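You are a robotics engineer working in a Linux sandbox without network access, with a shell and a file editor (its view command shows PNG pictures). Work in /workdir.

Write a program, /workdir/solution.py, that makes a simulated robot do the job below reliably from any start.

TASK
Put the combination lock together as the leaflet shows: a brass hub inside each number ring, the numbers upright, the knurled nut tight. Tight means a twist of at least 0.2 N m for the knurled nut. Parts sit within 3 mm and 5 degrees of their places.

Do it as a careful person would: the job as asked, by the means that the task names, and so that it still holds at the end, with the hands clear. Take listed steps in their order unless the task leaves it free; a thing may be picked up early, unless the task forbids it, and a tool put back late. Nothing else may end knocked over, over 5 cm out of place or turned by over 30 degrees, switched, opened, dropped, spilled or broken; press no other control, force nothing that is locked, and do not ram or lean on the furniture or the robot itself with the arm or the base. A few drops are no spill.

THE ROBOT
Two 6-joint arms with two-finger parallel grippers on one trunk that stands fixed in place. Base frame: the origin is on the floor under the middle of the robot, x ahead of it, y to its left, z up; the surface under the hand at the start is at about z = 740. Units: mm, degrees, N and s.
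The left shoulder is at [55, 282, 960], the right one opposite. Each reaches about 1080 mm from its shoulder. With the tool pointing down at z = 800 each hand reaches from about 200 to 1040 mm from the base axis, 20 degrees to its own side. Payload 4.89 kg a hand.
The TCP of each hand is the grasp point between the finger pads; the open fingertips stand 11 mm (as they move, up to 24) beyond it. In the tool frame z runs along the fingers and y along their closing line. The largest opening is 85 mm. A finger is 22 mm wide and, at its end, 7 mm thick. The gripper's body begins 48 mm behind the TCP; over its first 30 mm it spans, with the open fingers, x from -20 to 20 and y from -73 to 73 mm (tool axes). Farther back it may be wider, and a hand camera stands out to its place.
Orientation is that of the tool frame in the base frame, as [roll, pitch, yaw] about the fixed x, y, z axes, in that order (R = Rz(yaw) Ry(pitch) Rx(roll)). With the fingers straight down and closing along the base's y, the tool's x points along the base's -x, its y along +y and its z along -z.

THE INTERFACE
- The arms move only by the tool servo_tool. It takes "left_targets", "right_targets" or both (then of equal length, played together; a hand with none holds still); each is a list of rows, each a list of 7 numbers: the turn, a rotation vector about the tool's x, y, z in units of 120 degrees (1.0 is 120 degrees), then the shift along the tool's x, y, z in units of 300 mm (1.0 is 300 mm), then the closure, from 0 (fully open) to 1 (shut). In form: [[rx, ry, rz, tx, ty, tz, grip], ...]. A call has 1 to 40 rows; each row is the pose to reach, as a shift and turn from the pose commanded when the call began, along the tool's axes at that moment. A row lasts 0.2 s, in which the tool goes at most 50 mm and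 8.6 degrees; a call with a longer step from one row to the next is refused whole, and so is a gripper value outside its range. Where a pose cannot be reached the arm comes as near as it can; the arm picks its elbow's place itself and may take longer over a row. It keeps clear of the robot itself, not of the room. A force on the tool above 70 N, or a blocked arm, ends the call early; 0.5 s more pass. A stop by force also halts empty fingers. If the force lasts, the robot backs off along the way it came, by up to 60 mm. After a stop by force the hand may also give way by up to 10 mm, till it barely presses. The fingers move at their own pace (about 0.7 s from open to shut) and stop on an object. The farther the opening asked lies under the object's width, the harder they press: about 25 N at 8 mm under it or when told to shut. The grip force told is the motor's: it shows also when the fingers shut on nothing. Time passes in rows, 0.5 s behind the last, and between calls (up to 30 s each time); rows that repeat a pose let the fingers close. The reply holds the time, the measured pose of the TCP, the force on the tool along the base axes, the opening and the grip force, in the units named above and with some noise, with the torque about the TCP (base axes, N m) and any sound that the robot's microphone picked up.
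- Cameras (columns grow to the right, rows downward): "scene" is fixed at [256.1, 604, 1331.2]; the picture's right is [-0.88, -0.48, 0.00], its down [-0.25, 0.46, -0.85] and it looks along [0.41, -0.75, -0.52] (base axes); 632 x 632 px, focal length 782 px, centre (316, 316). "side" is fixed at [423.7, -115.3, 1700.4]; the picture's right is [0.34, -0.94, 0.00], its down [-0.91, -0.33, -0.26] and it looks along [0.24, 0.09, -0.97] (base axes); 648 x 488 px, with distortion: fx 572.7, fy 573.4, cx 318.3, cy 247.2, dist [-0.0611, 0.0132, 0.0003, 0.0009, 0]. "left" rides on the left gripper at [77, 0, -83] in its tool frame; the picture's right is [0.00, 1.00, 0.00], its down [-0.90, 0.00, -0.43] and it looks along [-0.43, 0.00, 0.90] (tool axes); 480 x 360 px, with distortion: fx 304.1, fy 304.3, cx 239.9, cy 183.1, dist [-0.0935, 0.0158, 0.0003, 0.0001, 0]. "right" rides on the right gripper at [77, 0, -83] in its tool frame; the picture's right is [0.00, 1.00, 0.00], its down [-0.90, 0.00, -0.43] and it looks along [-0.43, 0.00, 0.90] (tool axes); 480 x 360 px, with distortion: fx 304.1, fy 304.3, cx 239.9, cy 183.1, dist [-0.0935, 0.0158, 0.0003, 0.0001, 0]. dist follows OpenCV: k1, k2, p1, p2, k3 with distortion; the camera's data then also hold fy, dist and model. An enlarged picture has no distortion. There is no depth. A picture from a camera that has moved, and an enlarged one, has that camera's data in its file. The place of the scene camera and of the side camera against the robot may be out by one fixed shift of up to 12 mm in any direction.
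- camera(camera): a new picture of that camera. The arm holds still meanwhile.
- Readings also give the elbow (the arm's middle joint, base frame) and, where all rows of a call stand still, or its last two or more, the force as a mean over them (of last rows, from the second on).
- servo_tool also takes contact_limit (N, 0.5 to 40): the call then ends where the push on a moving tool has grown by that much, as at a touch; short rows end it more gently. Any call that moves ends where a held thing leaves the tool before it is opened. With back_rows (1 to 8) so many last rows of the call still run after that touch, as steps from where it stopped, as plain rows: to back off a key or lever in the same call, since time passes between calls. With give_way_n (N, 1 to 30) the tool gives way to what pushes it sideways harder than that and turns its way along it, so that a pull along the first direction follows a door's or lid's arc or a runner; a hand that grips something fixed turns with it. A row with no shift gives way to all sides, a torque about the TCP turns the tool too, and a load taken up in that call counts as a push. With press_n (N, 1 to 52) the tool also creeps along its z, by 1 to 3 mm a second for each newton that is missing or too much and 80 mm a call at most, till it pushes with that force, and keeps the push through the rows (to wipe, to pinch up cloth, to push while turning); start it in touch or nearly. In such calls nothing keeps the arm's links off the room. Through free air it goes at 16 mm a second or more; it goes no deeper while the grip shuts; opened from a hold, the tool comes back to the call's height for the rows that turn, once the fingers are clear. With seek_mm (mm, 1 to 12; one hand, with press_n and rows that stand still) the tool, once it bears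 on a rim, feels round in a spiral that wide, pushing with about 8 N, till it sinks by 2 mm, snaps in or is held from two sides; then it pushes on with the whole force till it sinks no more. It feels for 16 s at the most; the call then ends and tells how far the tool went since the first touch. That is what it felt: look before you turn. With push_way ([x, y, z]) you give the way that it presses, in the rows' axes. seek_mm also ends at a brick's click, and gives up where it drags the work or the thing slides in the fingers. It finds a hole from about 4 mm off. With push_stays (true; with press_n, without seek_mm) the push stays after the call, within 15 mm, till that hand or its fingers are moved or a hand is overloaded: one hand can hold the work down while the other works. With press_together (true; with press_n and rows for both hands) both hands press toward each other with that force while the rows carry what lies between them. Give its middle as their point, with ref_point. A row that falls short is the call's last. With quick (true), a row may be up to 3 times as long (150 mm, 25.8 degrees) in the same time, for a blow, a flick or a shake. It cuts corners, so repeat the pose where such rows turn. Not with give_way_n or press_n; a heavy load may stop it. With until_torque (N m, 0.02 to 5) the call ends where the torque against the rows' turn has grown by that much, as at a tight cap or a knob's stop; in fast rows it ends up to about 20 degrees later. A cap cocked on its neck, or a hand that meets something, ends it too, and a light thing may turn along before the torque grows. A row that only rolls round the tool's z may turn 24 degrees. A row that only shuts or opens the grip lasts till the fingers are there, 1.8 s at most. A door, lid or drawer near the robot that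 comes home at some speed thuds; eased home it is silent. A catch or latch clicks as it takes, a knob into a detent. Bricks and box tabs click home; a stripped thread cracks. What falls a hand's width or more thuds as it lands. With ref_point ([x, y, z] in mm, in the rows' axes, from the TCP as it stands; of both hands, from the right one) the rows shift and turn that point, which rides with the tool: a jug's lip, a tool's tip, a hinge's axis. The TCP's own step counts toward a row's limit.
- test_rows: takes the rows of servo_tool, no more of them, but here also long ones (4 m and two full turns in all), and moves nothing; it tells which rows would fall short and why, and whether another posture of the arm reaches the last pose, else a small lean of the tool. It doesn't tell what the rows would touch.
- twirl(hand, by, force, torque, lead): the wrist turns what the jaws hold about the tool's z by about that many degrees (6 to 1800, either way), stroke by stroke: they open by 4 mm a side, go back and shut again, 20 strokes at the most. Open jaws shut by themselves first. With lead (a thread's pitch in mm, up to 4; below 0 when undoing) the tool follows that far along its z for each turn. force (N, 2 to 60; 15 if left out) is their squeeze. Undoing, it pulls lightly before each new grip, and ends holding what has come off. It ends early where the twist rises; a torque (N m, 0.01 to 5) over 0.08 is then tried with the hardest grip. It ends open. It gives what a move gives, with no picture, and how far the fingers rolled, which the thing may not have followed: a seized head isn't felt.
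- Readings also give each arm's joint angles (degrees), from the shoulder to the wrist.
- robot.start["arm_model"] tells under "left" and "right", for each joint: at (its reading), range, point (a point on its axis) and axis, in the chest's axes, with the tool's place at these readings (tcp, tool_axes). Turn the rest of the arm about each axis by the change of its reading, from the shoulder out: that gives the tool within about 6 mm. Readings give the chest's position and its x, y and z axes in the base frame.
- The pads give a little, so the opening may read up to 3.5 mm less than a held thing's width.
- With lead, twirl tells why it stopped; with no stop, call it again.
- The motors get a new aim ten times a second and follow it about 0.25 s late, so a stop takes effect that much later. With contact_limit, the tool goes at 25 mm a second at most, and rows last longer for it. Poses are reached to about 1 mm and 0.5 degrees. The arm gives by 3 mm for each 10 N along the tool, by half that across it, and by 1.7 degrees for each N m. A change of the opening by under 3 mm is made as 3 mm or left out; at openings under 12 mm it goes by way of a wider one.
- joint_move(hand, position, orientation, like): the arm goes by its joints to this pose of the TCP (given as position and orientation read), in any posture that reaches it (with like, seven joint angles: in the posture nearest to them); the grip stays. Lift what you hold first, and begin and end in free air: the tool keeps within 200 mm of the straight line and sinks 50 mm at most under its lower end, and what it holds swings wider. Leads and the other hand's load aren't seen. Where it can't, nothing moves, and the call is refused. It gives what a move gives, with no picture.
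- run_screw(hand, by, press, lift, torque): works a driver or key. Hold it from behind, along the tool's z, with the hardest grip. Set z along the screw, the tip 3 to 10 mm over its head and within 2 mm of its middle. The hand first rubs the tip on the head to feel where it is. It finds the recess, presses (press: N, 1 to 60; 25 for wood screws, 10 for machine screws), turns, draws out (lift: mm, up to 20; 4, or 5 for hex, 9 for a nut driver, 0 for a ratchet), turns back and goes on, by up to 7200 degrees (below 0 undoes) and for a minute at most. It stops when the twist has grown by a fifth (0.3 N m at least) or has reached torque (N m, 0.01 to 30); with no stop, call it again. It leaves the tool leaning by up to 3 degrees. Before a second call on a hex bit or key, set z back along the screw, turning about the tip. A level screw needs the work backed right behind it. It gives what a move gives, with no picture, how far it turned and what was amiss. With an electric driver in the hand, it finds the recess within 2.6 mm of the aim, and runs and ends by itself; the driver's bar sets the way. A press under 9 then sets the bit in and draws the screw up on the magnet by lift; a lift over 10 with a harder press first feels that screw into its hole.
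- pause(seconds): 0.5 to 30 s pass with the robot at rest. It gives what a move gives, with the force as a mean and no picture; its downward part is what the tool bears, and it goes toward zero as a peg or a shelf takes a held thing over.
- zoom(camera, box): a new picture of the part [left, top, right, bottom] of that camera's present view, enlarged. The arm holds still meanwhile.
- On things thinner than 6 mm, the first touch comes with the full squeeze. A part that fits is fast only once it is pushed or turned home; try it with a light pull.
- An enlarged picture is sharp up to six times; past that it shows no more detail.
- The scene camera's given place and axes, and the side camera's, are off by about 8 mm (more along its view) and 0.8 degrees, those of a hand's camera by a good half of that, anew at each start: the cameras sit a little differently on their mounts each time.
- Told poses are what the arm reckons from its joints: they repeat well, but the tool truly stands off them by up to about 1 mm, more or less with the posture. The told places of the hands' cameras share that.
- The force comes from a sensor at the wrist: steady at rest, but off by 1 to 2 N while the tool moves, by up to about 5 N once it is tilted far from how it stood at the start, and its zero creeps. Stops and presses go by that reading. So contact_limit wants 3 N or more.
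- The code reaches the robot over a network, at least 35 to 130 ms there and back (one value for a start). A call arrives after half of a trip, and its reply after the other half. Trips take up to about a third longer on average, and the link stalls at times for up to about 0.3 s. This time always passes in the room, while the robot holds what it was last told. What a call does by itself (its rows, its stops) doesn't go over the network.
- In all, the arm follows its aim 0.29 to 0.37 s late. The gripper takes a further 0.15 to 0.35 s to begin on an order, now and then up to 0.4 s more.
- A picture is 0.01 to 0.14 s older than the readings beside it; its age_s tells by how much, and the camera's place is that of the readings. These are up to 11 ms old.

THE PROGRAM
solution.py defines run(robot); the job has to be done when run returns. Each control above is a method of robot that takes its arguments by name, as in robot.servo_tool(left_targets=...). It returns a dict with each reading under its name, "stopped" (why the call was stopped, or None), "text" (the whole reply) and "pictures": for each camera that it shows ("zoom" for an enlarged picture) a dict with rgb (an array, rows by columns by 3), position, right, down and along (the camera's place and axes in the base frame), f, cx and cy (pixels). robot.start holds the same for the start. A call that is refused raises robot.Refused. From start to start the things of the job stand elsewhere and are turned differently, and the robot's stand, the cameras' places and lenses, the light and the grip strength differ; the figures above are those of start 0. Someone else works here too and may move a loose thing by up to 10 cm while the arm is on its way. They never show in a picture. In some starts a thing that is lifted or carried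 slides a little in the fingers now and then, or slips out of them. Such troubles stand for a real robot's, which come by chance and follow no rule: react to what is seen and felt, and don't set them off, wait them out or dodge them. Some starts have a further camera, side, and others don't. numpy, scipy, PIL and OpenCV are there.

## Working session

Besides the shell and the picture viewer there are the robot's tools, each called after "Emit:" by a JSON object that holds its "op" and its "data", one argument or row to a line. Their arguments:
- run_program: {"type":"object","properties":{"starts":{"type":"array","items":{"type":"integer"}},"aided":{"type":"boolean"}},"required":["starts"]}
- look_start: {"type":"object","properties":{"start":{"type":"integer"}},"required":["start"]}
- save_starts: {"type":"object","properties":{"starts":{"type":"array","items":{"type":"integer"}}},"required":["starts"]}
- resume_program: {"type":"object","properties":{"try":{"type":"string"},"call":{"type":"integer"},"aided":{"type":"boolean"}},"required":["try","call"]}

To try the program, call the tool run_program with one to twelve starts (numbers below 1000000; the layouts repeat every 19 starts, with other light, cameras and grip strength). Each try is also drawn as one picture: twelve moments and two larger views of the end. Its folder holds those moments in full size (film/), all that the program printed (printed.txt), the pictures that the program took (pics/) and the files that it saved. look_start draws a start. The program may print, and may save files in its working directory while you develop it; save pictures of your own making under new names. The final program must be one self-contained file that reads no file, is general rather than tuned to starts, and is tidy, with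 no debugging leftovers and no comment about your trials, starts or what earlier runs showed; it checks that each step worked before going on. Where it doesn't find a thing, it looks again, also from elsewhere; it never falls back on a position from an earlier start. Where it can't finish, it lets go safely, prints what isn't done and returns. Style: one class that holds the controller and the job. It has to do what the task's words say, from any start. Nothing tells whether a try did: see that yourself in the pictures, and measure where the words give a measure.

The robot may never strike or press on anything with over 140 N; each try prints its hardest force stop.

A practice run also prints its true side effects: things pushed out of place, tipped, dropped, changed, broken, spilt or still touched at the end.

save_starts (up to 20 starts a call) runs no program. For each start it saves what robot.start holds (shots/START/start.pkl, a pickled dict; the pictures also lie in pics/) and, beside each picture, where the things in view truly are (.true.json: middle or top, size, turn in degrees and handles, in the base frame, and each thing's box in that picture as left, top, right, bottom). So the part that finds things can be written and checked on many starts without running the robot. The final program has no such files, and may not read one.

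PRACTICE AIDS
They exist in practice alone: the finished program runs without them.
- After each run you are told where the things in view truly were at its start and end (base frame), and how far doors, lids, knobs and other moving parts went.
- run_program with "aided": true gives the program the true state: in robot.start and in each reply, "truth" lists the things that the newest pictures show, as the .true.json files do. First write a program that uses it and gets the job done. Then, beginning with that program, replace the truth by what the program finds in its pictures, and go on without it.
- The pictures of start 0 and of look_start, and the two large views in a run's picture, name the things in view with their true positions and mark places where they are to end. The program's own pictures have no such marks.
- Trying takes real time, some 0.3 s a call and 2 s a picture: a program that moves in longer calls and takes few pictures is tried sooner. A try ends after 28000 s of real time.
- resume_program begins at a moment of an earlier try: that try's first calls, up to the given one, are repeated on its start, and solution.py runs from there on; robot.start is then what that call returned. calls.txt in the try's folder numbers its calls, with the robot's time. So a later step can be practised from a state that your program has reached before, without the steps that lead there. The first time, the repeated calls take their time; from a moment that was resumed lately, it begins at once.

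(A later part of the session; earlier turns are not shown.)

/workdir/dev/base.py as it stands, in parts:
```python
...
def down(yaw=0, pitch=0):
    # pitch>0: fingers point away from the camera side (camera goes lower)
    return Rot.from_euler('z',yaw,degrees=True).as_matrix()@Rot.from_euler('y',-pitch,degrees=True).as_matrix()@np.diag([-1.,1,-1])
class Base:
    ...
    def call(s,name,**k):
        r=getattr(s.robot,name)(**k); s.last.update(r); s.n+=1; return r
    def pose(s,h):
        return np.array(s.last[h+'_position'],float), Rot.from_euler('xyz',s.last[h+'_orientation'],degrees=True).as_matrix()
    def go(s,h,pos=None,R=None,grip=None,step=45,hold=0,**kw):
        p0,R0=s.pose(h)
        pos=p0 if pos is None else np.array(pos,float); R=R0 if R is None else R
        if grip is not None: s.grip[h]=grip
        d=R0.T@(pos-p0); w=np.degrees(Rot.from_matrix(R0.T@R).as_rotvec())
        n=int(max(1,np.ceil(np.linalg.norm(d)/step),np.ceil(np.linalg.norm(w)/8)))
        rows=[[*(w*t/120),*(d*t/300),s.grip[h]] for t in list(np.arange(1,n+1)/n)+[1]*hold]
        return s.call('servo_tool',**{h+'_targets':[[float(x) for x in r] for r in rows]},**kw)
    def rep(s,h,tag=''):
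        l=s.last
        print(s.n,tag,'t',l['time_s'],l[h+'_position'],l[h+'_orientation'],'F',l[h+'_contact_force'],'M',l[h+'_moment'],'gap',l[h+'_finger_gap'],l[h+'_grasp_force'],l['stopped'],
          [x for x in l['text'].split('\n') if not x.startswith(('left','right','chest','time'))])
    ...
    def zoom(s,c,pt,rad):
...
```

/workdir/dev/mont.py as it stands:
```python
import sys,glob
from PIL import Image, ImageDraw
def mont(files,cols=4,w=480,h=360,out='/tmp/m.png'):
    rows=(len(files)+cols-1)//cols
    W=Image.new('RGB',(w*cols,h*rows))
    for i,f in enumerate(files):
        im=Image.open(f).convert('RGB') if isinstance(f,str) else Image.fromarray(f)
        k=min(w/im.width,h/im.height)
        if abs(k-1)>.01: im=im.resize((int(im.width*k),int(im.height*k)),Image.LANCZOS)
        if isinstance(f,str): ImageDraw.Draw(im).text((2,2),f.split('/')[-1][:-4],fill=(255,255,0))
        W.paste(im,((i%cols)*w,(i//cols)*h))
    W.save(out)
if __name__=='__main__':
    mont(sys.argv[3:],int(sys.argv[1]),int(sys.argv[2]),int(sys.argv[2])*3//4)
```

View /tmp/m1.png

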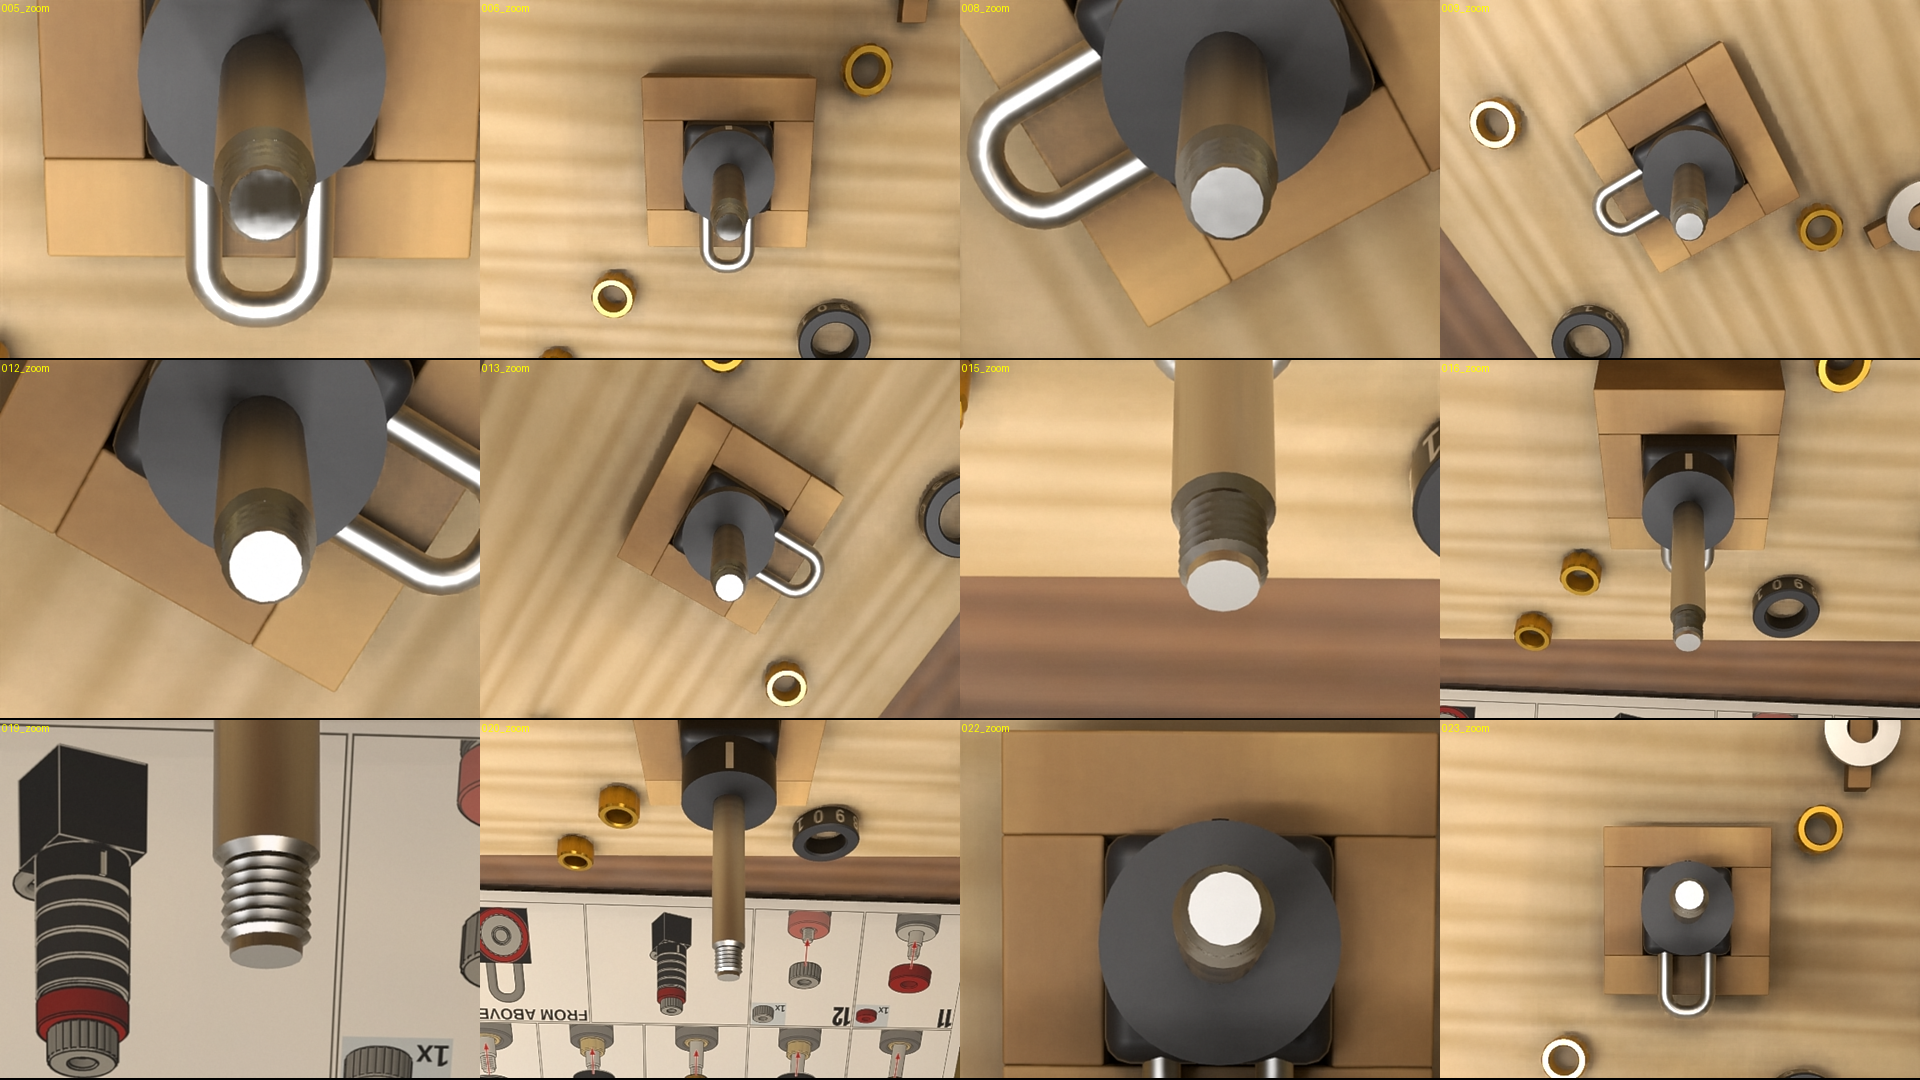

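View /tmp/m.png

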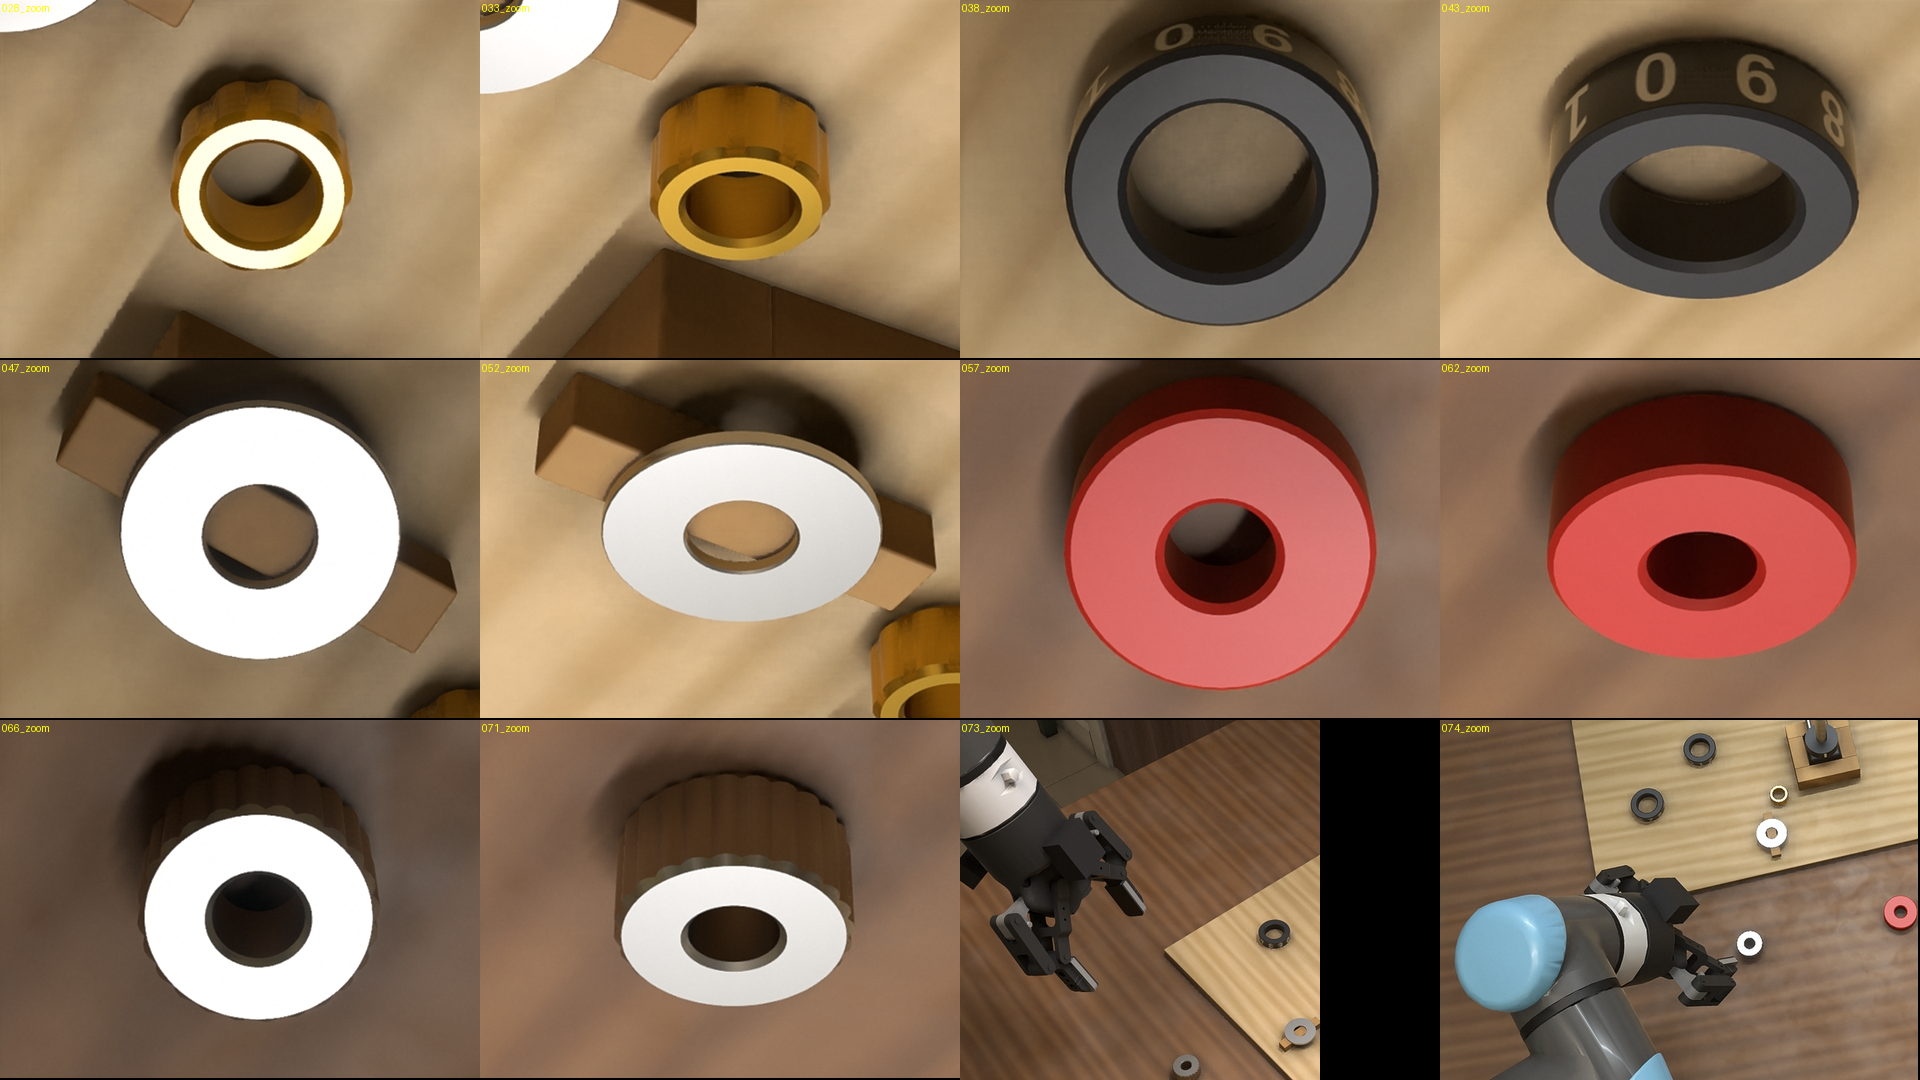

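```bash
cd /workdir && cat > dev/geo.py <<'E'
import json,numpy as np,cv2
from scipy.optimize import least_squares
from scipy.spatial.transform import Rotation as Rot
np.set_printoptions(precision=2,suppress=True,linewidth=150)
def load(f):
    p=json.load(open(f+'.json')); p['rgb']=cv2.imread(f+'.png')[:,:,::-1].copy()
    p['position']=np.array(p['position']); p['R']=Rot.from_matrix(np.array([p['right'],p['down'],p['along']]).T).as_matrix(); return p
def rect(p,c,half,k=20):
    g=np.arange(-half,half,1/k); X,Y=np.meshgrid(g,g)
    P=np.stack([X+c[0],Y+c[1],X*0+c[2]],-1); x=(P-p['position'])@p['R']
    return cv2.remap(p['rgb'],(x[...,0]/x[...,2]*p['f']+p['cx']).astype('f4'),(x[...,1]/x[...,2]*p['f']+p['cy']).astype('f4'),cv2.INTER_LINEAR)
def ellipses(p):
    out=[]
    for ch in range(3):
        g=cv2.GaussianBlur(p['rgb'][...,ch],(0,0),.8)
        for t in range(30,250,8):
            for c in cv2.findContours((g>t).astype('u1'),cv2.RETR_LIST,cv2.CHAIN_APPROX_NONE)[0]:
                if len(c)<120: continue
                e=cv2.fitEllipse(c); (cx,cy),(a,b),an=e; q=(c[:,0]-[cx,cy])@Rot.from_euler('z',an,degrees=True).as_matrix()[:2,:2]
                err=(np.hypot(q[:,0]/a,q[:,1]/b)-.5)*(a+b)/2
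                if err.std()<.55: out.append((cx,cy,a,b,an,err.std(),c[:,0].astype(float)))
    return out
if __name__=='__main__':
  import glob
  fs=sorted(glob.glob('runs/003_start2/pics/*zoom.png'))
  for f,z in zip(fs[12:22],[760,760,760,760,760,760,752,752,754,754]):
    p=load(f[:-4]); print(f); res=[]
    for e in ellipses(p):
        d=np.c_[(e[6]-[p['cx'],p['cy']])/p['f'],np.ones(len(e[6]))]@p['R'].T
        P=p['position']+d*((z-p['position'][2])/d[:,2])[:,None]
        s=least_squares(lambda v:np.hypot(*(P[:,:2]-v[:2]).T)-v[2],[*P[:,:2].mean(0),10]); res.append([*s.x,s.fun.std()])
    res=np.array(res); res=res[np.argsort(res[:,2])]
    for g in np.split(res,np.nonzero(np.diff(res[:,2])>.2)[0]+1): print(len(g),np.median(g,0),g[:,2].min().round(2),g[:,2].max().round(2))
E
python3 dev/geo.py
```

```text
runs/003_start2/pics/028_zoom.png
60 [615.61 189.74   6.81   0.03] 6.65 6.99
35 [615.61 189.74   8.93   0.04] 8.79 9.02
runs/003_start2/pics/033_zoom.png
7 [615.24 189.8    6.85   0.06] 6.8 6.9
runs/003_start2/pics/038_zoom.png
15 [690.54 264.63  11.33   0.04] 11.22 11.42
1 [690.6  264.61  16.17   0.03] 16.17 16.17
runs/003_start2/pics/043_zoom.pngTraceback (most recent call last):
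  File "/workdir/dev/geo.py", line 32, in <module>
    res=np.array(res); res=res[np.argsort(res[:,2])]
                                          ~~~^^^^^
IndexError: too many indices for array: array is 1-dimensional, but 2 were indexed
```

```bash
cd /workdir && cat >> dev/geo.py <<'E'
def proj(p,P):
    x=(P-p['position'])@p['R']; return x[...,:2]/x[...,2:]*p['f']+[p['cx'],p['cy']]
def basis(n):
    a=np.cross(n,[0,1,0.]) if abs(n[1])<.9 else np.cross(n,[1,0,0.]); a/=np.linalg.norm(a); return a,np.cross(n,a)
def edges(p,c,n,r,sign,reach,N=120):
    a,b=basis(n); t=np.linspace(0,2*np.pi,N,endpoint=False); e=np.cos(t)[:,None]*a+np.sin(t)[:,None]*b
    s=np.linspace(-reach,reach,61); P=c+e[:,None]*(r+sign*s)[None,:,None]; uv=proj(p,P).astype('f4')
    I=cv2.remap(cv2.GaussianBlur(p['rgb'].astype('f4'),(0,0),1.0),uv[...,0],uv[...,1],cv2.INTER_CUBIC)
    g=np.linalg.norm(np.gradient(I,axis=1),axis=2)
    pk=(g[:,1:-1]>=g[:,:-2])&(g[:,1:-1]>g[:,2:])&(g[:,1:-1]>.35*g.max(1,keepdims=True))
    i=pk.argmax(1)+1; ok=pk.any(1); k=np.arange(N)
    return uv[k,i][ok]
def resid(p,uv,c,n,r,dp=np.zeros(6),tool=None):
    R=p['R']@Rot.from_rotvec(dp[3:]).as_matrix(); o=p['position']+p['R']@dp[:3]
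    d=np.c_[(uv-[p['cx'],p['cy']])/p['f'],np.ones(len(uv))]@R.T
    P=o+d*(((c-o)@n)/(d@n))[:,None]
    return np.linalg.norm(P-c,axis=1)-r
E
sed -i 's/^if __name__==.__main__.:/if 0:/' dev/geo.py; cat > dev/g2.py <<'E'
from geo import *
import glob
from mont import mont
fs=sorted(glob.glob('runs/003_start2/pics/*zoom.png'))
Z=np.array([0,0,1.])
objs={'hub':([615.5,189.75,760],[6.85,8.9],[12,13]),'ring':([690.6,264.6,760],[11.35,16.2],[14,15]),'washer':([572.5,206.8,760],[6.3,15.2],[16,17]),'collar':([456.5,91.8,752],[7.1,16.5],[18,19]),'nut':([460.5,254.8,754],[5.9,12.5],[20,21]),
 'tip':([648,132,867],[None,4],[0,2,4,6,8,10])}
ims=[]
for k,(c,rr,idx) in objs.items():
    for i in idx:
        p=load(fs[i][:-4]); ims.append(rect(p,c,20,8)); 
        for r in rr:
            if r: cv2.circle(ims[-1],(160,160),int(r*8),(0,255,0),1)
mont(ims,8,240,240)
E
python3 dev/g2.py
```

```text
(no output)
```

View /tmp/m.png

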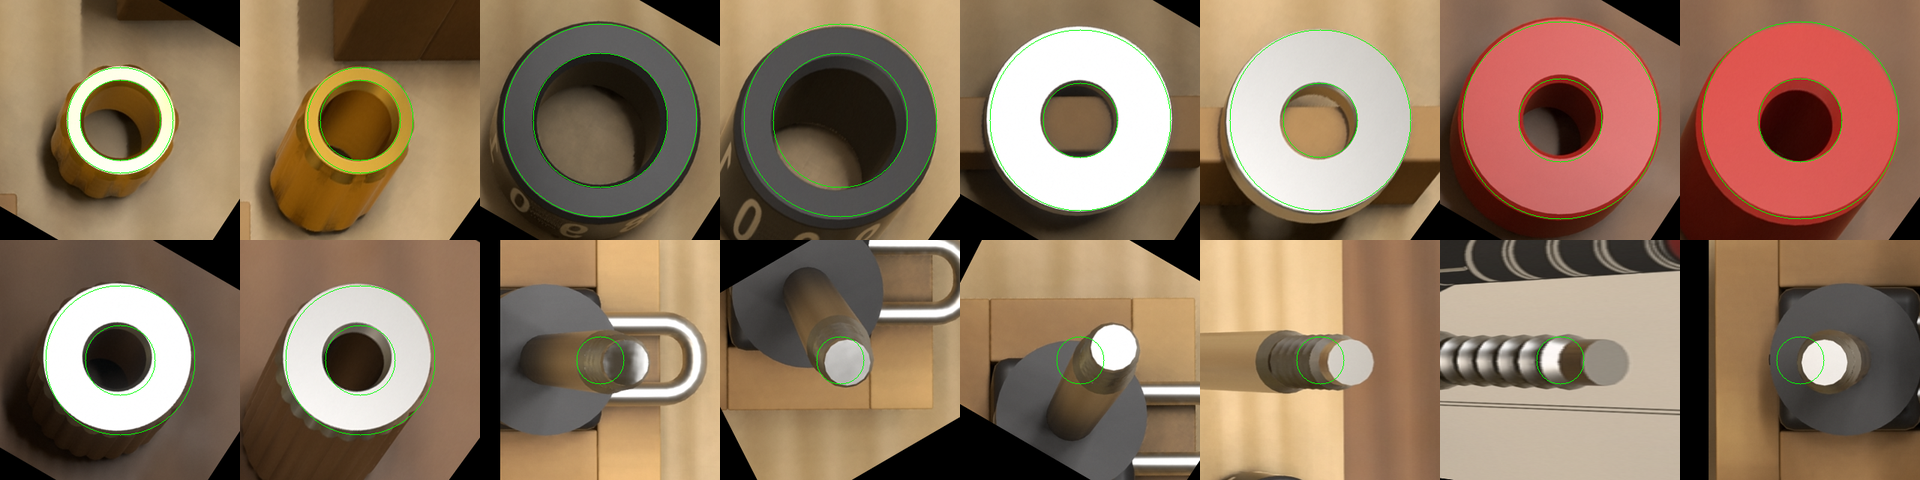

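```bash
cd /workdir && cat > dev/g3.py <<'E'
from geo import *
import glob
from mont import mont
fs=sorted(glob.glob('runs/003_start2/pics/*zoom.png'))
Z=np.array([0,0,1.])
objs={'hub':([615.5,189.75,760],[6.85,8.9],[12,13]),'ring':([690.6,264.6,760],[11.35,16.2],[14,15]),'washer':([572.5,206.6,760],[6.3,15.4],[16,17]),'collar':([456.5,91.5,752],[7.1,16.5],[18,19]),'nut':([460.2,254.3,754],[5.8,12.3],[20,21]),
 'tip':([648,132,867],[None,3.8],[0,2,4,6,8,10]),'barrel':([650,130,795],[None,17],[0,2,4,10])}
tip0={0:(4.3,0),2:(1,.5),4:(5.8,-2.2),6:(5.3,0),8:(7.7,.2),10:(4,.5)}
obs=[]
for j,(k,(c,rr,idx)) in enumerate(objs.items()):
    for i in idx:
        p=load(fs[i][:-4]); c1=np.array(c,float)
        if k=='tip': c1[:2]+=tip0[i]
        if k=='barrel': continue
        for it in range(3):
            uv=[edges(p,c1,Z,r,s,.8) if r else None for r,s in zip(rr,(-1,1))]
            s=least_squares(lambda v:np.concatenate([resid(p,u,c1+[*v[:2],0],Z,r+v[2+m]) for m,(u,r) in enumerate(zip(uv,rr)) if r]),[0,0,0,0],loss='cauchy',f_scale=.05)
            c1[:2]+=s.x[:2]
        print(k,i,c1,s.x[2:]+[r or 0 for r in rr],np.median(abs(s.fun)))
        obs.append((j,p,uv))
x0=np.concatenate([np.zeros(6)]+[[*c,rr[0] or 0,rr[1]] for c,rr,_ in objs.values()])
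def f(x):
    o=[x[:3]/4*.05,x[3:6]/.008*.05]
    for j,p,uv in obs:
        v=x[6+5*j:11+5*j]
        o+=[resid(p,u,v[:3],Z,v[3+m],x[:6]) for m,u in enumerate(uv) if u is not None]
    return np.concatenate(o)
s=least_squares(f,x0,loss='soft_l1',f_scale=.1,x_scale='jac'); print(s.x[:3],np.degrees(s.x[3:6]),np.median(abs(s.fun)))
for j,k in enumerate(objs): print(k,s.x[6+5*j:11+5*j])
# side profile of the spindle
p=load(fs[9][:-4]); T=s.x[6+25:9+25]
p['position']=p['position']+p['R']@s.x[:3]; p['R']=p['R']@Rot.from_rotvec(s.x[3:6]).as_matrix()
def vplane(p,T,hw,z0,z1,k):
    Y,Zz=np.meshgrid(np.arange(-hw,hw,1/k),np.arange(z1,z0,-1/k)); uv=proj(p,np.stack([Y*0+T[0],Y+T[1],Zz],-1)).astype('f4')
    im=cv2.remap(p['rgb'],uv[...,0],uv[...,1],cv2.INTER_CUBIC)
    return im
im=vplane(p,T,30,770,875,9)
for z in range(770,875,5): cv2.putText(im,str(z),(0,int((875-z)*9)),0,.4,(0,0,255)); cv2.line(im,(30,int((875-z)*9)),(540,int((875-z)*9)),(0,0,255),1) if z%10==0 else 0
p=load(fs[8][:-4]);p['position']=p['position']+p['R']@s.x[:3]; p['R']=p['R']@Rot.from_rotvec(s.x[3:6]).as_matrix()
im2=vplane(p,T,9,846,872.25,36)
for z in range(846,872): cv2.putText(im2,str(z),(0,int((872.25-z)*36)),0,.4,(0,0,255)); cv2.line(im2,(30,int((872.25-z)*36)),(150,int((872.25-z)*36)),(0,0,255),1)
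cv2.imwrite('/tmp/m.png',np.hstack([im,im2])[...,::-1])
p=load(fs[10][:-4]);p['position']=p['position']+p['R']@s.x[:3]; p['R']=p['R']@Rot.from_rotvec(s.x[3:6]).as_matrix()
for i in (0,2,4,10):
  p=load(fs[i][:-4]);p['position']=p['position']+p['R']@s.x[:3]; p['R']=p['R']@Rot.from_rotvec(s.x[3:6]).as_matrix()
  for z in(793,):
    c=np.array([T[0],T[1],z]);r=17
    for it in range(4):
        uv=edges(p,c,Z,r,1,1.5); q=least_squares(lambda v:resid(p,uv,np.array([T[0],v[0],v[1]]),Z,v[2]),[c[1],c[2],r],loss='cauchy',f_scale=.05); c[1:]=q.x[:2]; r=q.x[2]
    print(i,c,r,np.median(abs(q.fun)))
E
python3 dev/g3.py
```

```text
hub 12 [615.6  189.74 760.  ] [6.84 8.92] 0.038491323738254035
hub 13 [615.21 189.81 760.  ] [6.85 8.82] 0.05984630705145655
ring 14 [690.55 264.63 760.  ] [11.35 16.17] 0.030844023105169427
ring 15 [690.28 265.04 760.  ] [11.37 16.06] 0.07342900249860218
washer 16 [572.31 206.57 760.  ] [ 6.57 15.31] 0.0444854370621961
washer 17 [572.23 206.92 760.  ] [ 6.57 15.21] 0.05619814084424135
collar 18 [456.57  91.21 752.  ] [ 7.12 16.16] 0.0426511629320494
collar 19 [456.41  91.7  752.  ] [ 7.12 16.04] 0.054401103166004994
nut 20 [459.96 254.23 754.  ] [ 5.88 12.21] 0.04570938874514008
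nut 21 [459.92 254.27 754.  ] [ 5.91 12.14] 0.05095382297427653
tip 0 [652.24 132.4  867.  ] [0.  3.7] 0.08949627709280983
tip 2 [649.16 132.37 867.  ] [-0.37  3.73] 0.031634517708387655
tip 4 [653.57 129.86 867.  ] [0.99 3.72] 0.03774539764941354
tip 6 [653.04 132.33 867.  ] [0.   3.72] 0.03837011830194248
tip 8 [655.5  132.39 867.  ] [0.   3.63] 0.10770677165928277
tip 10 [652.03 132.36 867.  ] [-0.    3.73] 0.03720900962450657
[-3.46 -2.67 -3.65] [-0.58  0.41 -0.86] 0.06441591622664711
hub [613.57 189.05 759.29   7.04   9.1 ]
ring [688.76 263.86 758.98  11.67  16.58]
washer [570.53 205.88 759.09   6.74  15.66]
collar [454.8   90.52 751.03   7.32  16.52]
nut [458.02 253.69 753.53   6.03  12.46]
tip [ 650.71  129.83  867.28 -267.11    3.76]
barrel [789.58  80.75 817.69 -15.02  24.37]
0 [650.71 129.52 789.02] 13.12230349799594 0.11420163710587872
2 [650.71 126.93 797.73] 13.214371630158519 0.25183965709252565
4 [650.71 129.91 786.64] 13.563141920904357 0.1737594853596569
10 [650.71 130.83 787.68] 18.16637754844199 0.048559021499876565
```

View /tmp/m.png

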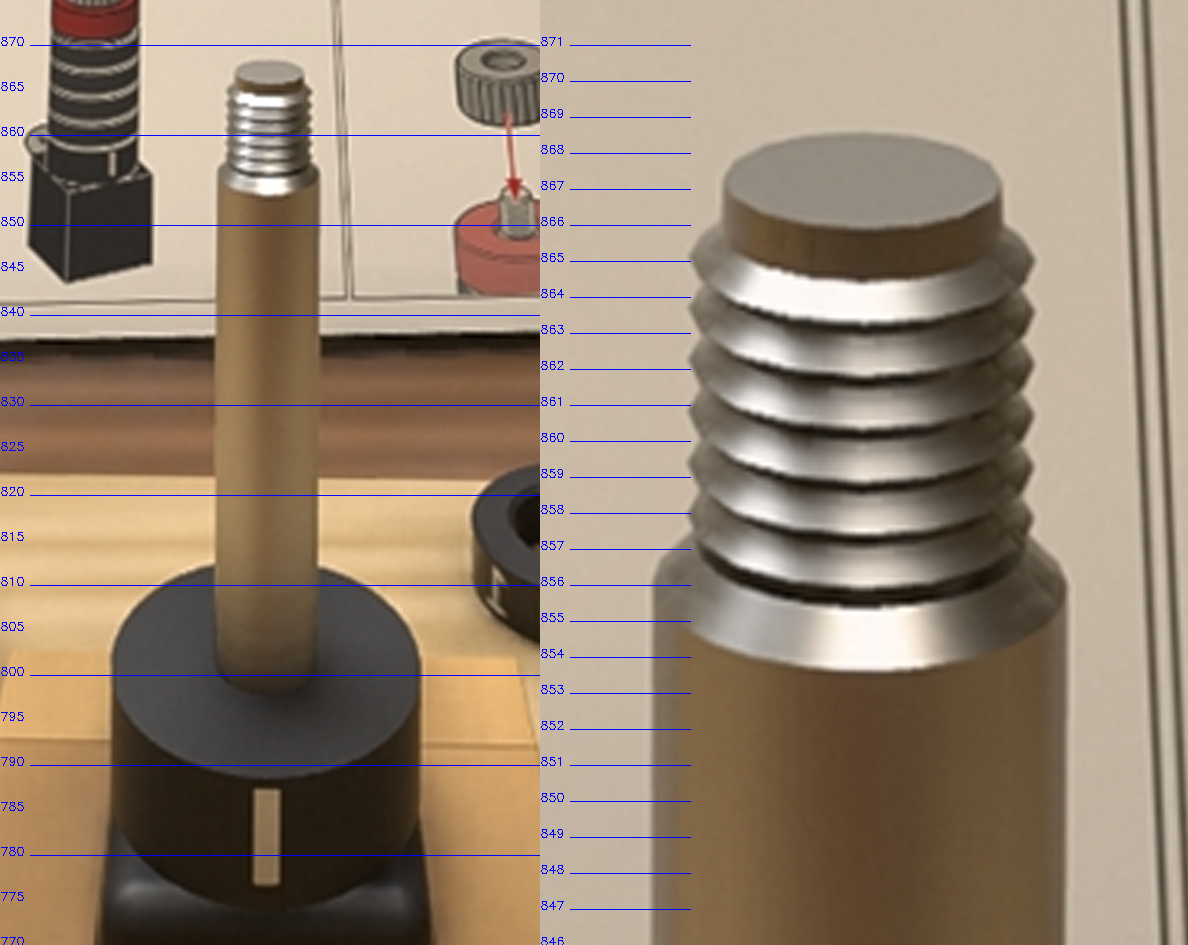

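```bash
cd /workdir && cat dev/base.py > solution.py; cat >> solution.py <<'E'
def run(robot):
    b=Base(robot); h='left'
    b.go('right',[500,-400,1100])
    cam=np.array(robot.start['pictures']['scene']['position'])
    P=np.array([560,120,930.])
    def facing(P,axis):
        v=cam-(P+[0,0,60]); v/=np.linalg.norm(v); z=np.array([0,0,-1.]); z-=v*(z@v); z/=np.linalg.norm(z)
        if axis=='y': y=-v; x=np.cross(y,z)
        else: x=v; y=np.cross(z,x)
        return np.array([x,y,z]).T
    for ax,g in(('y',.5),('x',.5),('x',0)):
        R=facing(P,ax); b.go(h,P,R,grip=g,hold=4); b.rep(h); b.zoom('scene',P-R[:,2]*70,140)
    b.go(h,[520,330,860],down(),grip=0)
    for g in(.2,.4,.5,.6,.7,.8,.9,1):
        b.go(h,grip=g,hold=1); print(g,b.last['left_finger_gap'],b.last['left_grasp_force'],b.last['time_s'])
    for g in(.75,.58,.4):
        b.go(h,[480,380,775],grip=g,hold=3); b.rep(h)
        b.go(h,[480,380,750],step=2,contact_limit=4); b.rep(h)
        b.call('pause',seconds=.5); b.rep(h)
    b.go(h,[480,380,860],grip=.58)
    def look():
        p,R=b.pose(h); b.zoom(h,p+R@[0,0,15],30)
    for pt,g,z in(([613.5,188.8],.6,749),([688.7,263.7],.42,749)):
        b.go(h,[*pt,860],down(),grip=g,hold=1); b.go(h,[*pt,z+26],hold=1); b.rep(h); look()
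        b.go(h,grip=1); b.rep(h); look()
        b.go(h,[*pt,900]); b.rep(h); look()
        b.go(h,[650.7,129.8,900],hold=1); b.rep(h); look()
        b.go(h,[650.7,129.8,895],hold=1); b.rep(h); look()
        b.go(h,[650.7,129.8,820],step=4,contact_limit=8); b.rep(h); look()
        b.call('pause',seconds=.5); b.rep(h)
        b.go(h,grip=g); b.rep(h)
        b.go(h,[650.7,129.8,920]); b.zoom(h,[650,130,820],40)
    b.call('camera',camera='left')
E
```

```text
(no output)
```

Emit:
{"op": "run_program", "data": {
  "starts": [2]
}}

```text
start 2: the program ran to its end; ended at 77 s after 61 calls; force stops 1, the hardest at 70 N; side effects: none; picture: runs/004_start2/film.png
truly, at the start (base frame, mm): brass hub middle [758.0, 42.0, 754.0], turned -80.0 degrees; number ring middle [636.0, 331.0, 754.0], turned -178.0 degrees; brass hub middle [613.0, 188.0, 754.0], turned 33.0 degrees; number ring middle [778.0, 359.0, 752.0], turned -20.0 degrees; brass hub middle [624.0, -17.0, 754.0], turned 64.0 degrees; number ring middle [688.0, 263.0, 754.0], turned 30.0 degrees; brass hub middle [716.0, 75.0, 754.0], turned -54.0 degrees; number ring middle [739.0, 184.0, 754.0], turned 94.0 degrees; thrust washer middle [570.0, 205.0, 759.0], turned -90.0 degrees; end collar middle [454.0, 90.0, 746.0], turned 16.0 degrees; knurled nut middle [458.0, 253.0, 747.0], turned -168.0 degrees; yellow t-shirt middle [723.0, -321.0, 772.0], its own corners (two of the hem, then the upper outer ends) [[644.0, -325.0, 741.0], [716.0, -317.0, 741.0], [772.0, -419.0, 741.0], [668.0, -244.0, 741.0]], the middle of its top edge [807.0, -343.0, 745.0], 20% lying open; lock barrel middle [665.0, 130.0, 808.0], turned -90.0 degrees; lock board middle [650.0, 130.0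, 757.0], turned -90.0 degrees; lock leaflet middle [924.0, 105.0, 873.0], turned -93.0 degrees
truly, at the end (base frame, mm): brass hub middle [758.0, 42.0, 754.0], turned -80.0 degrees; number ring middle [636.0, 331.0, 754.0], turned -178.0 degrees; brass hub middle [614.0, 191.0, 754.0], turned 33.0 degrees; number ring middle [778.0, 359.0, 752.0], turned -20.0 degrees; brass hub middle [624.0, -17.0, 754.0], turned 64.0 degrees; number ring middle [651.0, 130.0, 804.0], turned 29.0 degrees; brass hub middle [716.0, 75.0, 754.0], turned -55.0 degrees; number ring middle [739.0, 184.0, 754.0], turned 94.0 degrees; thrust washer middle [570.0, 205.0, 759.0], turned -90.0 degrees; end collar middle [454.0, 90.0, 746.0], turned 16.0 degrees; knurled nut middle [458.0, 253.0, 747.0], turned -168.0 degrees; lock barrel middle [665.0, 130.0, 808.0], turned -90.0 degrees; lock board middle [650.0, 131.0, 757.0], turned -90.0 degrees; lock leaflet middle [924.0, 105.0, 873.0], turned -93.0 degrees; yellow t-shirt middle [723.0, -321.0, 772.0], its own corners (two of the hem, then the upper outer ends) [[644.0, -325.0, 741.0], [716.0, -317.0, 741.0], [772.0, -419.0, 741.0], [668.0, -244.0, 741.0]], the middle of its top edge [807.0, -343.0, 745.0], 20% lying open; new gear middle [590.0, -600.0, 767.0], turned -90.0 degrees
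]
36  t 53.7 [650.9, 129.7, 895.5] [-178.9, 0.1, -179.9] F [0.1, 0.3, 0.3] M [-0.04, 0.0, 0.0] gap 0.0 17.8 None ['stops so far: 1, the hardest at 70 N']
38  t 55.2 [651.2, 129.8, 891.0] [-178.9, 0.1, -179.9] F [-0.1, -0.3, 1.4] M [0.03, 0.08, 0.0] gap 0.0 17.5 stopped in row 4 (left hand): the force on the tool changed by as much as was asked; the commanded pose now lies on the row's line, as far along as the tool got ['stops so far: 1, the hardest at 70 N', "stopped in row 4 (left hand): the force on the tool changed by as much as was asked; the commanded pose now lies on the row's line, as far along as the tool got"]
40  t 56.4 [651.3, 129.9, 891.1] [-178.9, 0.2, -179.9] F [0.5, -0.2, 0.5] M [0.03, 0.07, 0.01] gap 0.0 17.8 None ['stops so far: 1, the hardest at 70 N']
41  t 58.1 [651.3, 129.9, 891.1] [-178.9, 0.2, -179.9] F [0.1, -0.3, 0.2] M [0.04, 0.01, 0.01] gap 34.0 0.1 None ['stops so far: 1, the hardest at 70 N']
45  t 62.4 [689.3, 264.4, 775.2] [-180.0, -0.1, 180.0] F [-0.1, -0.1, 0.1] M [0.02, -0.04, 0.0] gap 50.0 0.1 None ['stops so far: 1, the hardest at 70 N']
47  t 64.0 [689.0, 264.0, 775.2] [-180.0, -0.1, 180.0] F [0.0, 0.1, 0.5] M [-0.02, -0.01, 0.0] gap 34.4 22.0 None ['stops so far: 1, the hardest at 70 N']
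49  t 65.5 [689.0, 264.0, 899.7] [-180.0, -0.1, 180.0] F [0.0, -0.1, -0.2] M [0.01, 0.0, -0.03] gap 34.4 22.0 None ['stops so far: 1, the hardest at 70 N']
51  t 67.4 [650.1, 129.8, 900.1] [-180.0, -0.1, 180.0] F [0.2, 0.4, -0.1] M [-0.05, 0.04, -0.01] gap 34.4 22.0 None ['stops so far: 1, the hardest at 70 N']
53  t 68.6 [650.7, 129.2, 895.0] [-180.0, -0.1, 180.0] F [0.6, -0.2, 0.2] M [0.02, 0.08, -0.01] gap 34.4 22.0 None ['stops so far: 1, the hardest at 70 N']
55  t 73.3 [651.4, 130.1, 825.1] [-180.0, -0.1, 180.0] F [0.2, -0.2, 1.7] M [0.04, 0.01, 0.03] gap 34.4 21.8 stopped in row 19 (left hand): the force on the tool changed by as much as was asked; the commanded pose now lies on the row's line, as far along as the tool got ['stops so far: 1, the hardest at 70 N', "stopped in row 19 (left hand): the force on the tool changed by as much as was asked; the commanded pose now lies on the row's line, as far along as the tool got"]
57  t 74.5 [651.3, 130.1, 825.1] [-180.0, -0.1, 180.0] F [0.2, 0.0, 0.4] M [0.02, 0.03, 0.02] gap 34.4 22.1 None ['stops so far: 1, the hardest at 70 N']
58  t 75.8 [651.4, 130.1, 825.1] [-180.0, -0.1, 180.0] F [0.1, -0.2, 0.4] M [0.02, 0.01, 0.01] gap 49.6 0.0 None ['stops so far: 1, the hardest at 70 N']
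```

```bash
cd /workdir && head -34 runs/004_start2/printed.txt | cut -c1-330; python3 dev/mont.py 5 384 $(ls runs/004_start2/pics/*zoom.png | tail -14)
```

```text
2  t 5.6 [559.8, 120.3, 929.5] [-129.7, -0.1, 138.5] F [-0.1, -1.5, 3.6] M [0.48, -0.2, -0.03] gap 42.4 0.1 None []
4  t 9.6 [560.2, 120.0, 929.9] [-180.0, -49.7, -131.8] F [-0.1, -1.4, 3.6] M [0.47, -0.23, -0.01] gap 42.4 0.0 None []
6  t 11.5 [559.9, 120.0, 930.7] [180.0, -50.0, -131.8] F [0.1, -1.3, 3.8] M [0.47, -0.23, -0.03] gap 85.2 0.0 None []
0.2 68.4 0.1 15.8
0.4 51.1 0.1 17.6
0.5 42.4 0.1 19.2
0.6 34.4 0.1 21.0
0.7 25.2 0.0 22.4
0.8 17.2 0.1 23.8
0.9 8.4 0.0 25.4
1 0.0 15.6 26.9
17  t 28.9 [479.4, 379.7, 774.5] [-179.7, -0.2, 179.9] F [0.5, -0.2, 0.0] M [0.03, 0.07, 0.01] gap 20.8 0.0 None []
18  t 31.1 [480.3, 380.4, 764.0] [-179.7, -0.2, 179.9] F [0.1, -0.1, 0.8] M [0.0, -0.04, 0.01] gap 20.8 0.1 stopped in row 8 (left hand): the force on the tool changed by as much as was asked; the commanded pose now lies on the row's line, as far along as the tool got ["stopped in row 8 (left hand): the force on the tool changed
19  t 32.2 [480.2, 380.5, 764.1] [-179.7, -0.2, 179.9] F [0.1, 0.0, 0.7] M [-0.01, 0.0, 0.02] gap 20.8 0.0 None []
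20  t 33.8 [479.3, 379.6, 774.8] [-179.7, -0.2, 179.9] F [0.3, 0.0, -0.5] M [0.0, 0.04, 0.01] gap 36.0 0.0 None []
21  t 36.1 [480.5, 379.6, 762.8] [-179.7, -0.2, 179.9] F [0.3, -0.2, 0.6] M [0.02, -0.01, 0.02] gap 36.0 0.0 stopped in row 9 (left hand): the force on the tool changed by as much as was asked; the commanded pose now lies on the row's line, as far along as the tool got ["stopped in row 9 (left hand): the force on the tool change
22  t 37.2 [480.4, 379.6, 762.9] [-179.7, -0.2, 179.9] F [-0.3, -0.1, 0.3] M [0.01, -0.05, 0.02] gap 36.0 0.1 None []
23  t 38.8 [480.1, 380.1, 774.7] [-179.7, -0.2, 179.9] F [0.4, 0.0, -0.2] M [0.01, 0.04, -0.01] gap 50.8 0.1 None []
24  t 41.4 [480.2, 380.0, 760.8] [-179.7, -0.2, 179.9] F [0.6, -0.3, 0.7] M [0.03, 0.05, -0.01] gap 50.8 0.1 stopped in row 10 (left hand): the force on the tool changed by as much as was asked; the commanded pose now lies on the row's line, as far along as the tool got ["stopped in row 10 (left hand): the force on the tool chan
25  t 42.5 [480.2, 380.1, 760.8] [-179.7, -0.2, 179.9] F [0.5, -0.3, 0.5] M [0.03, 0.06, 0.0] gap 50.8 0.1 None []
28  t 48.2 [614.1, 184.1, 789.1] [-178.0, 0.5, 179.8] F [-6.4, -10.3, 34.1] M [-0.91, 0.08, -0.23] gap 40.8 10.5 None []
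30  t 49.5 [613.5, 187.1, 783.6] [-178.9, 0.1, -179.9] F [0.2, 0.8, 2.7] M [0.01, 0.09, 0.01] gap 0.0 18.1 stopped in row 1 (left hand): the force on the tool passed its limit at 70 N (the readings are from after the stop); the commanded pose is now the measured one ['stops so far: 1, the hardest at 70 N', 'stopped in row 1 (lef
32  t 50.9 [612.7, 188.7, 899.1] [-178.8, 0.2, -179.9] F [0.3, -0.3, -0.2] M [0.04, 0.03, -0.02] gap 0.0 17.8 None ['stops so far: 1, the hardest at 70 N']
34  t 52.4 [650.9, 129.5, 899.6] [-178.9, 0.1, -179.9] F [-0.2, 0.0, 0.1] M [-0.01, -0.04, 0.0] gap 0.0 17.5 None ['stops so far: 1, the hardest at 70 N']
36  t 53.7 [650.9, 129.7, 895.5] [-178.9, 0.1, -179.9] F [0.1, 0.3, 0.3] M [-0.04, 0.0, 0.0] gap 0.0 17.8 None ['stops so far: 1, the hardest at 70 N']
38  t 55.2 [651.2, 129.8, 891.0] [-178.9, 0.1, -179.9] F [-0.1, -0.3, 1.4] M [0.03, 0.08, 0.0] gap 0.0 17.5 stopped in row 4 (left hand): the force on the tool changed by as much as was asked; the commanded pose now lies on the row's line, as far along as the tool got ['stops so far: 1, the hardest at 70 N', "stopped in row 4 (l
40  t 56.4 [651.3, 129.9, 891.1] [-178.9, 0.2, -179.9] F [0.5, -0.2, 0.5] M [0.03, 0.07, 0.01] gap 0.0 17.8 None ['stops so far: 1, the hardest at 70 N']
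41  t 58.1 [651.3, 129.9, 891.1] [-178.9, 0.2, -179.9] F [0.1, -0.3, 0.2] M [0.04, 0.01, 0.01] gap 34.0 0.1 None ['stops so far: 1, the hardest at 70 N']
45  t 62.4 [689.3, 264.4, 775.2] [-180.0, -0.1, 180.0] F [-0.1, -0.1, 0.1] M [0.02, -0.04, 0.0] gap 50.0 0.1 None ['stops so far: 1, the hardest at 70 N']
47  t 64.0 [689.0, 264.0, 775.2] [-180.0, -0.1, 180.0] F [0.0, 0.1, 0.5] M [-0.02, -0.01, 0.0] gap 34.4 22.0 None ['stops so far: 1, the hardest at 70 N']
49  t 65.5 [689.0, 264.0, 899.7] [-180.0, -0.1, 180.0] F [0.0, -0.1, -0.2] M [0.01, 0.0, -0.03] gap 34.4 22.0 None ['stops so far: 1, the hardest at 70 N']
51  t 67.4 [650.1, 129.8, 900.1] [-180.0, -0.1, 180.0] F [0.2, 0.4, -0.1] M [-0.05, 0.04, -0.01] gap 34.4 22.0 None ['stops so far: 1, the hardest at 70 N']
53  t 68.6 [650.7, 129.2, 895.0] [-180.0, -0.1, 180.0] F [0.6, -0.2, 0.2] M [0.02, 0.08, -0.01] gap 34.4 22.0 None ['stops so far: 1, the hardest at 70 N']
55  t 73.3 [651.4, 130.1, 825.1] [-180.0, -0.1, 180.0] F [0.2, -0.2, 1.7] M [0.04, 0.01, 0.03] gap 34.4 21.8 stopped in row 19 (left hand): the force on the tool changed by as much as was asked; the commanded pose now lies on the row's line, as far along as the tool got ['stops so far: 1, the hardest at 70 N', "stopped in row 19
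```

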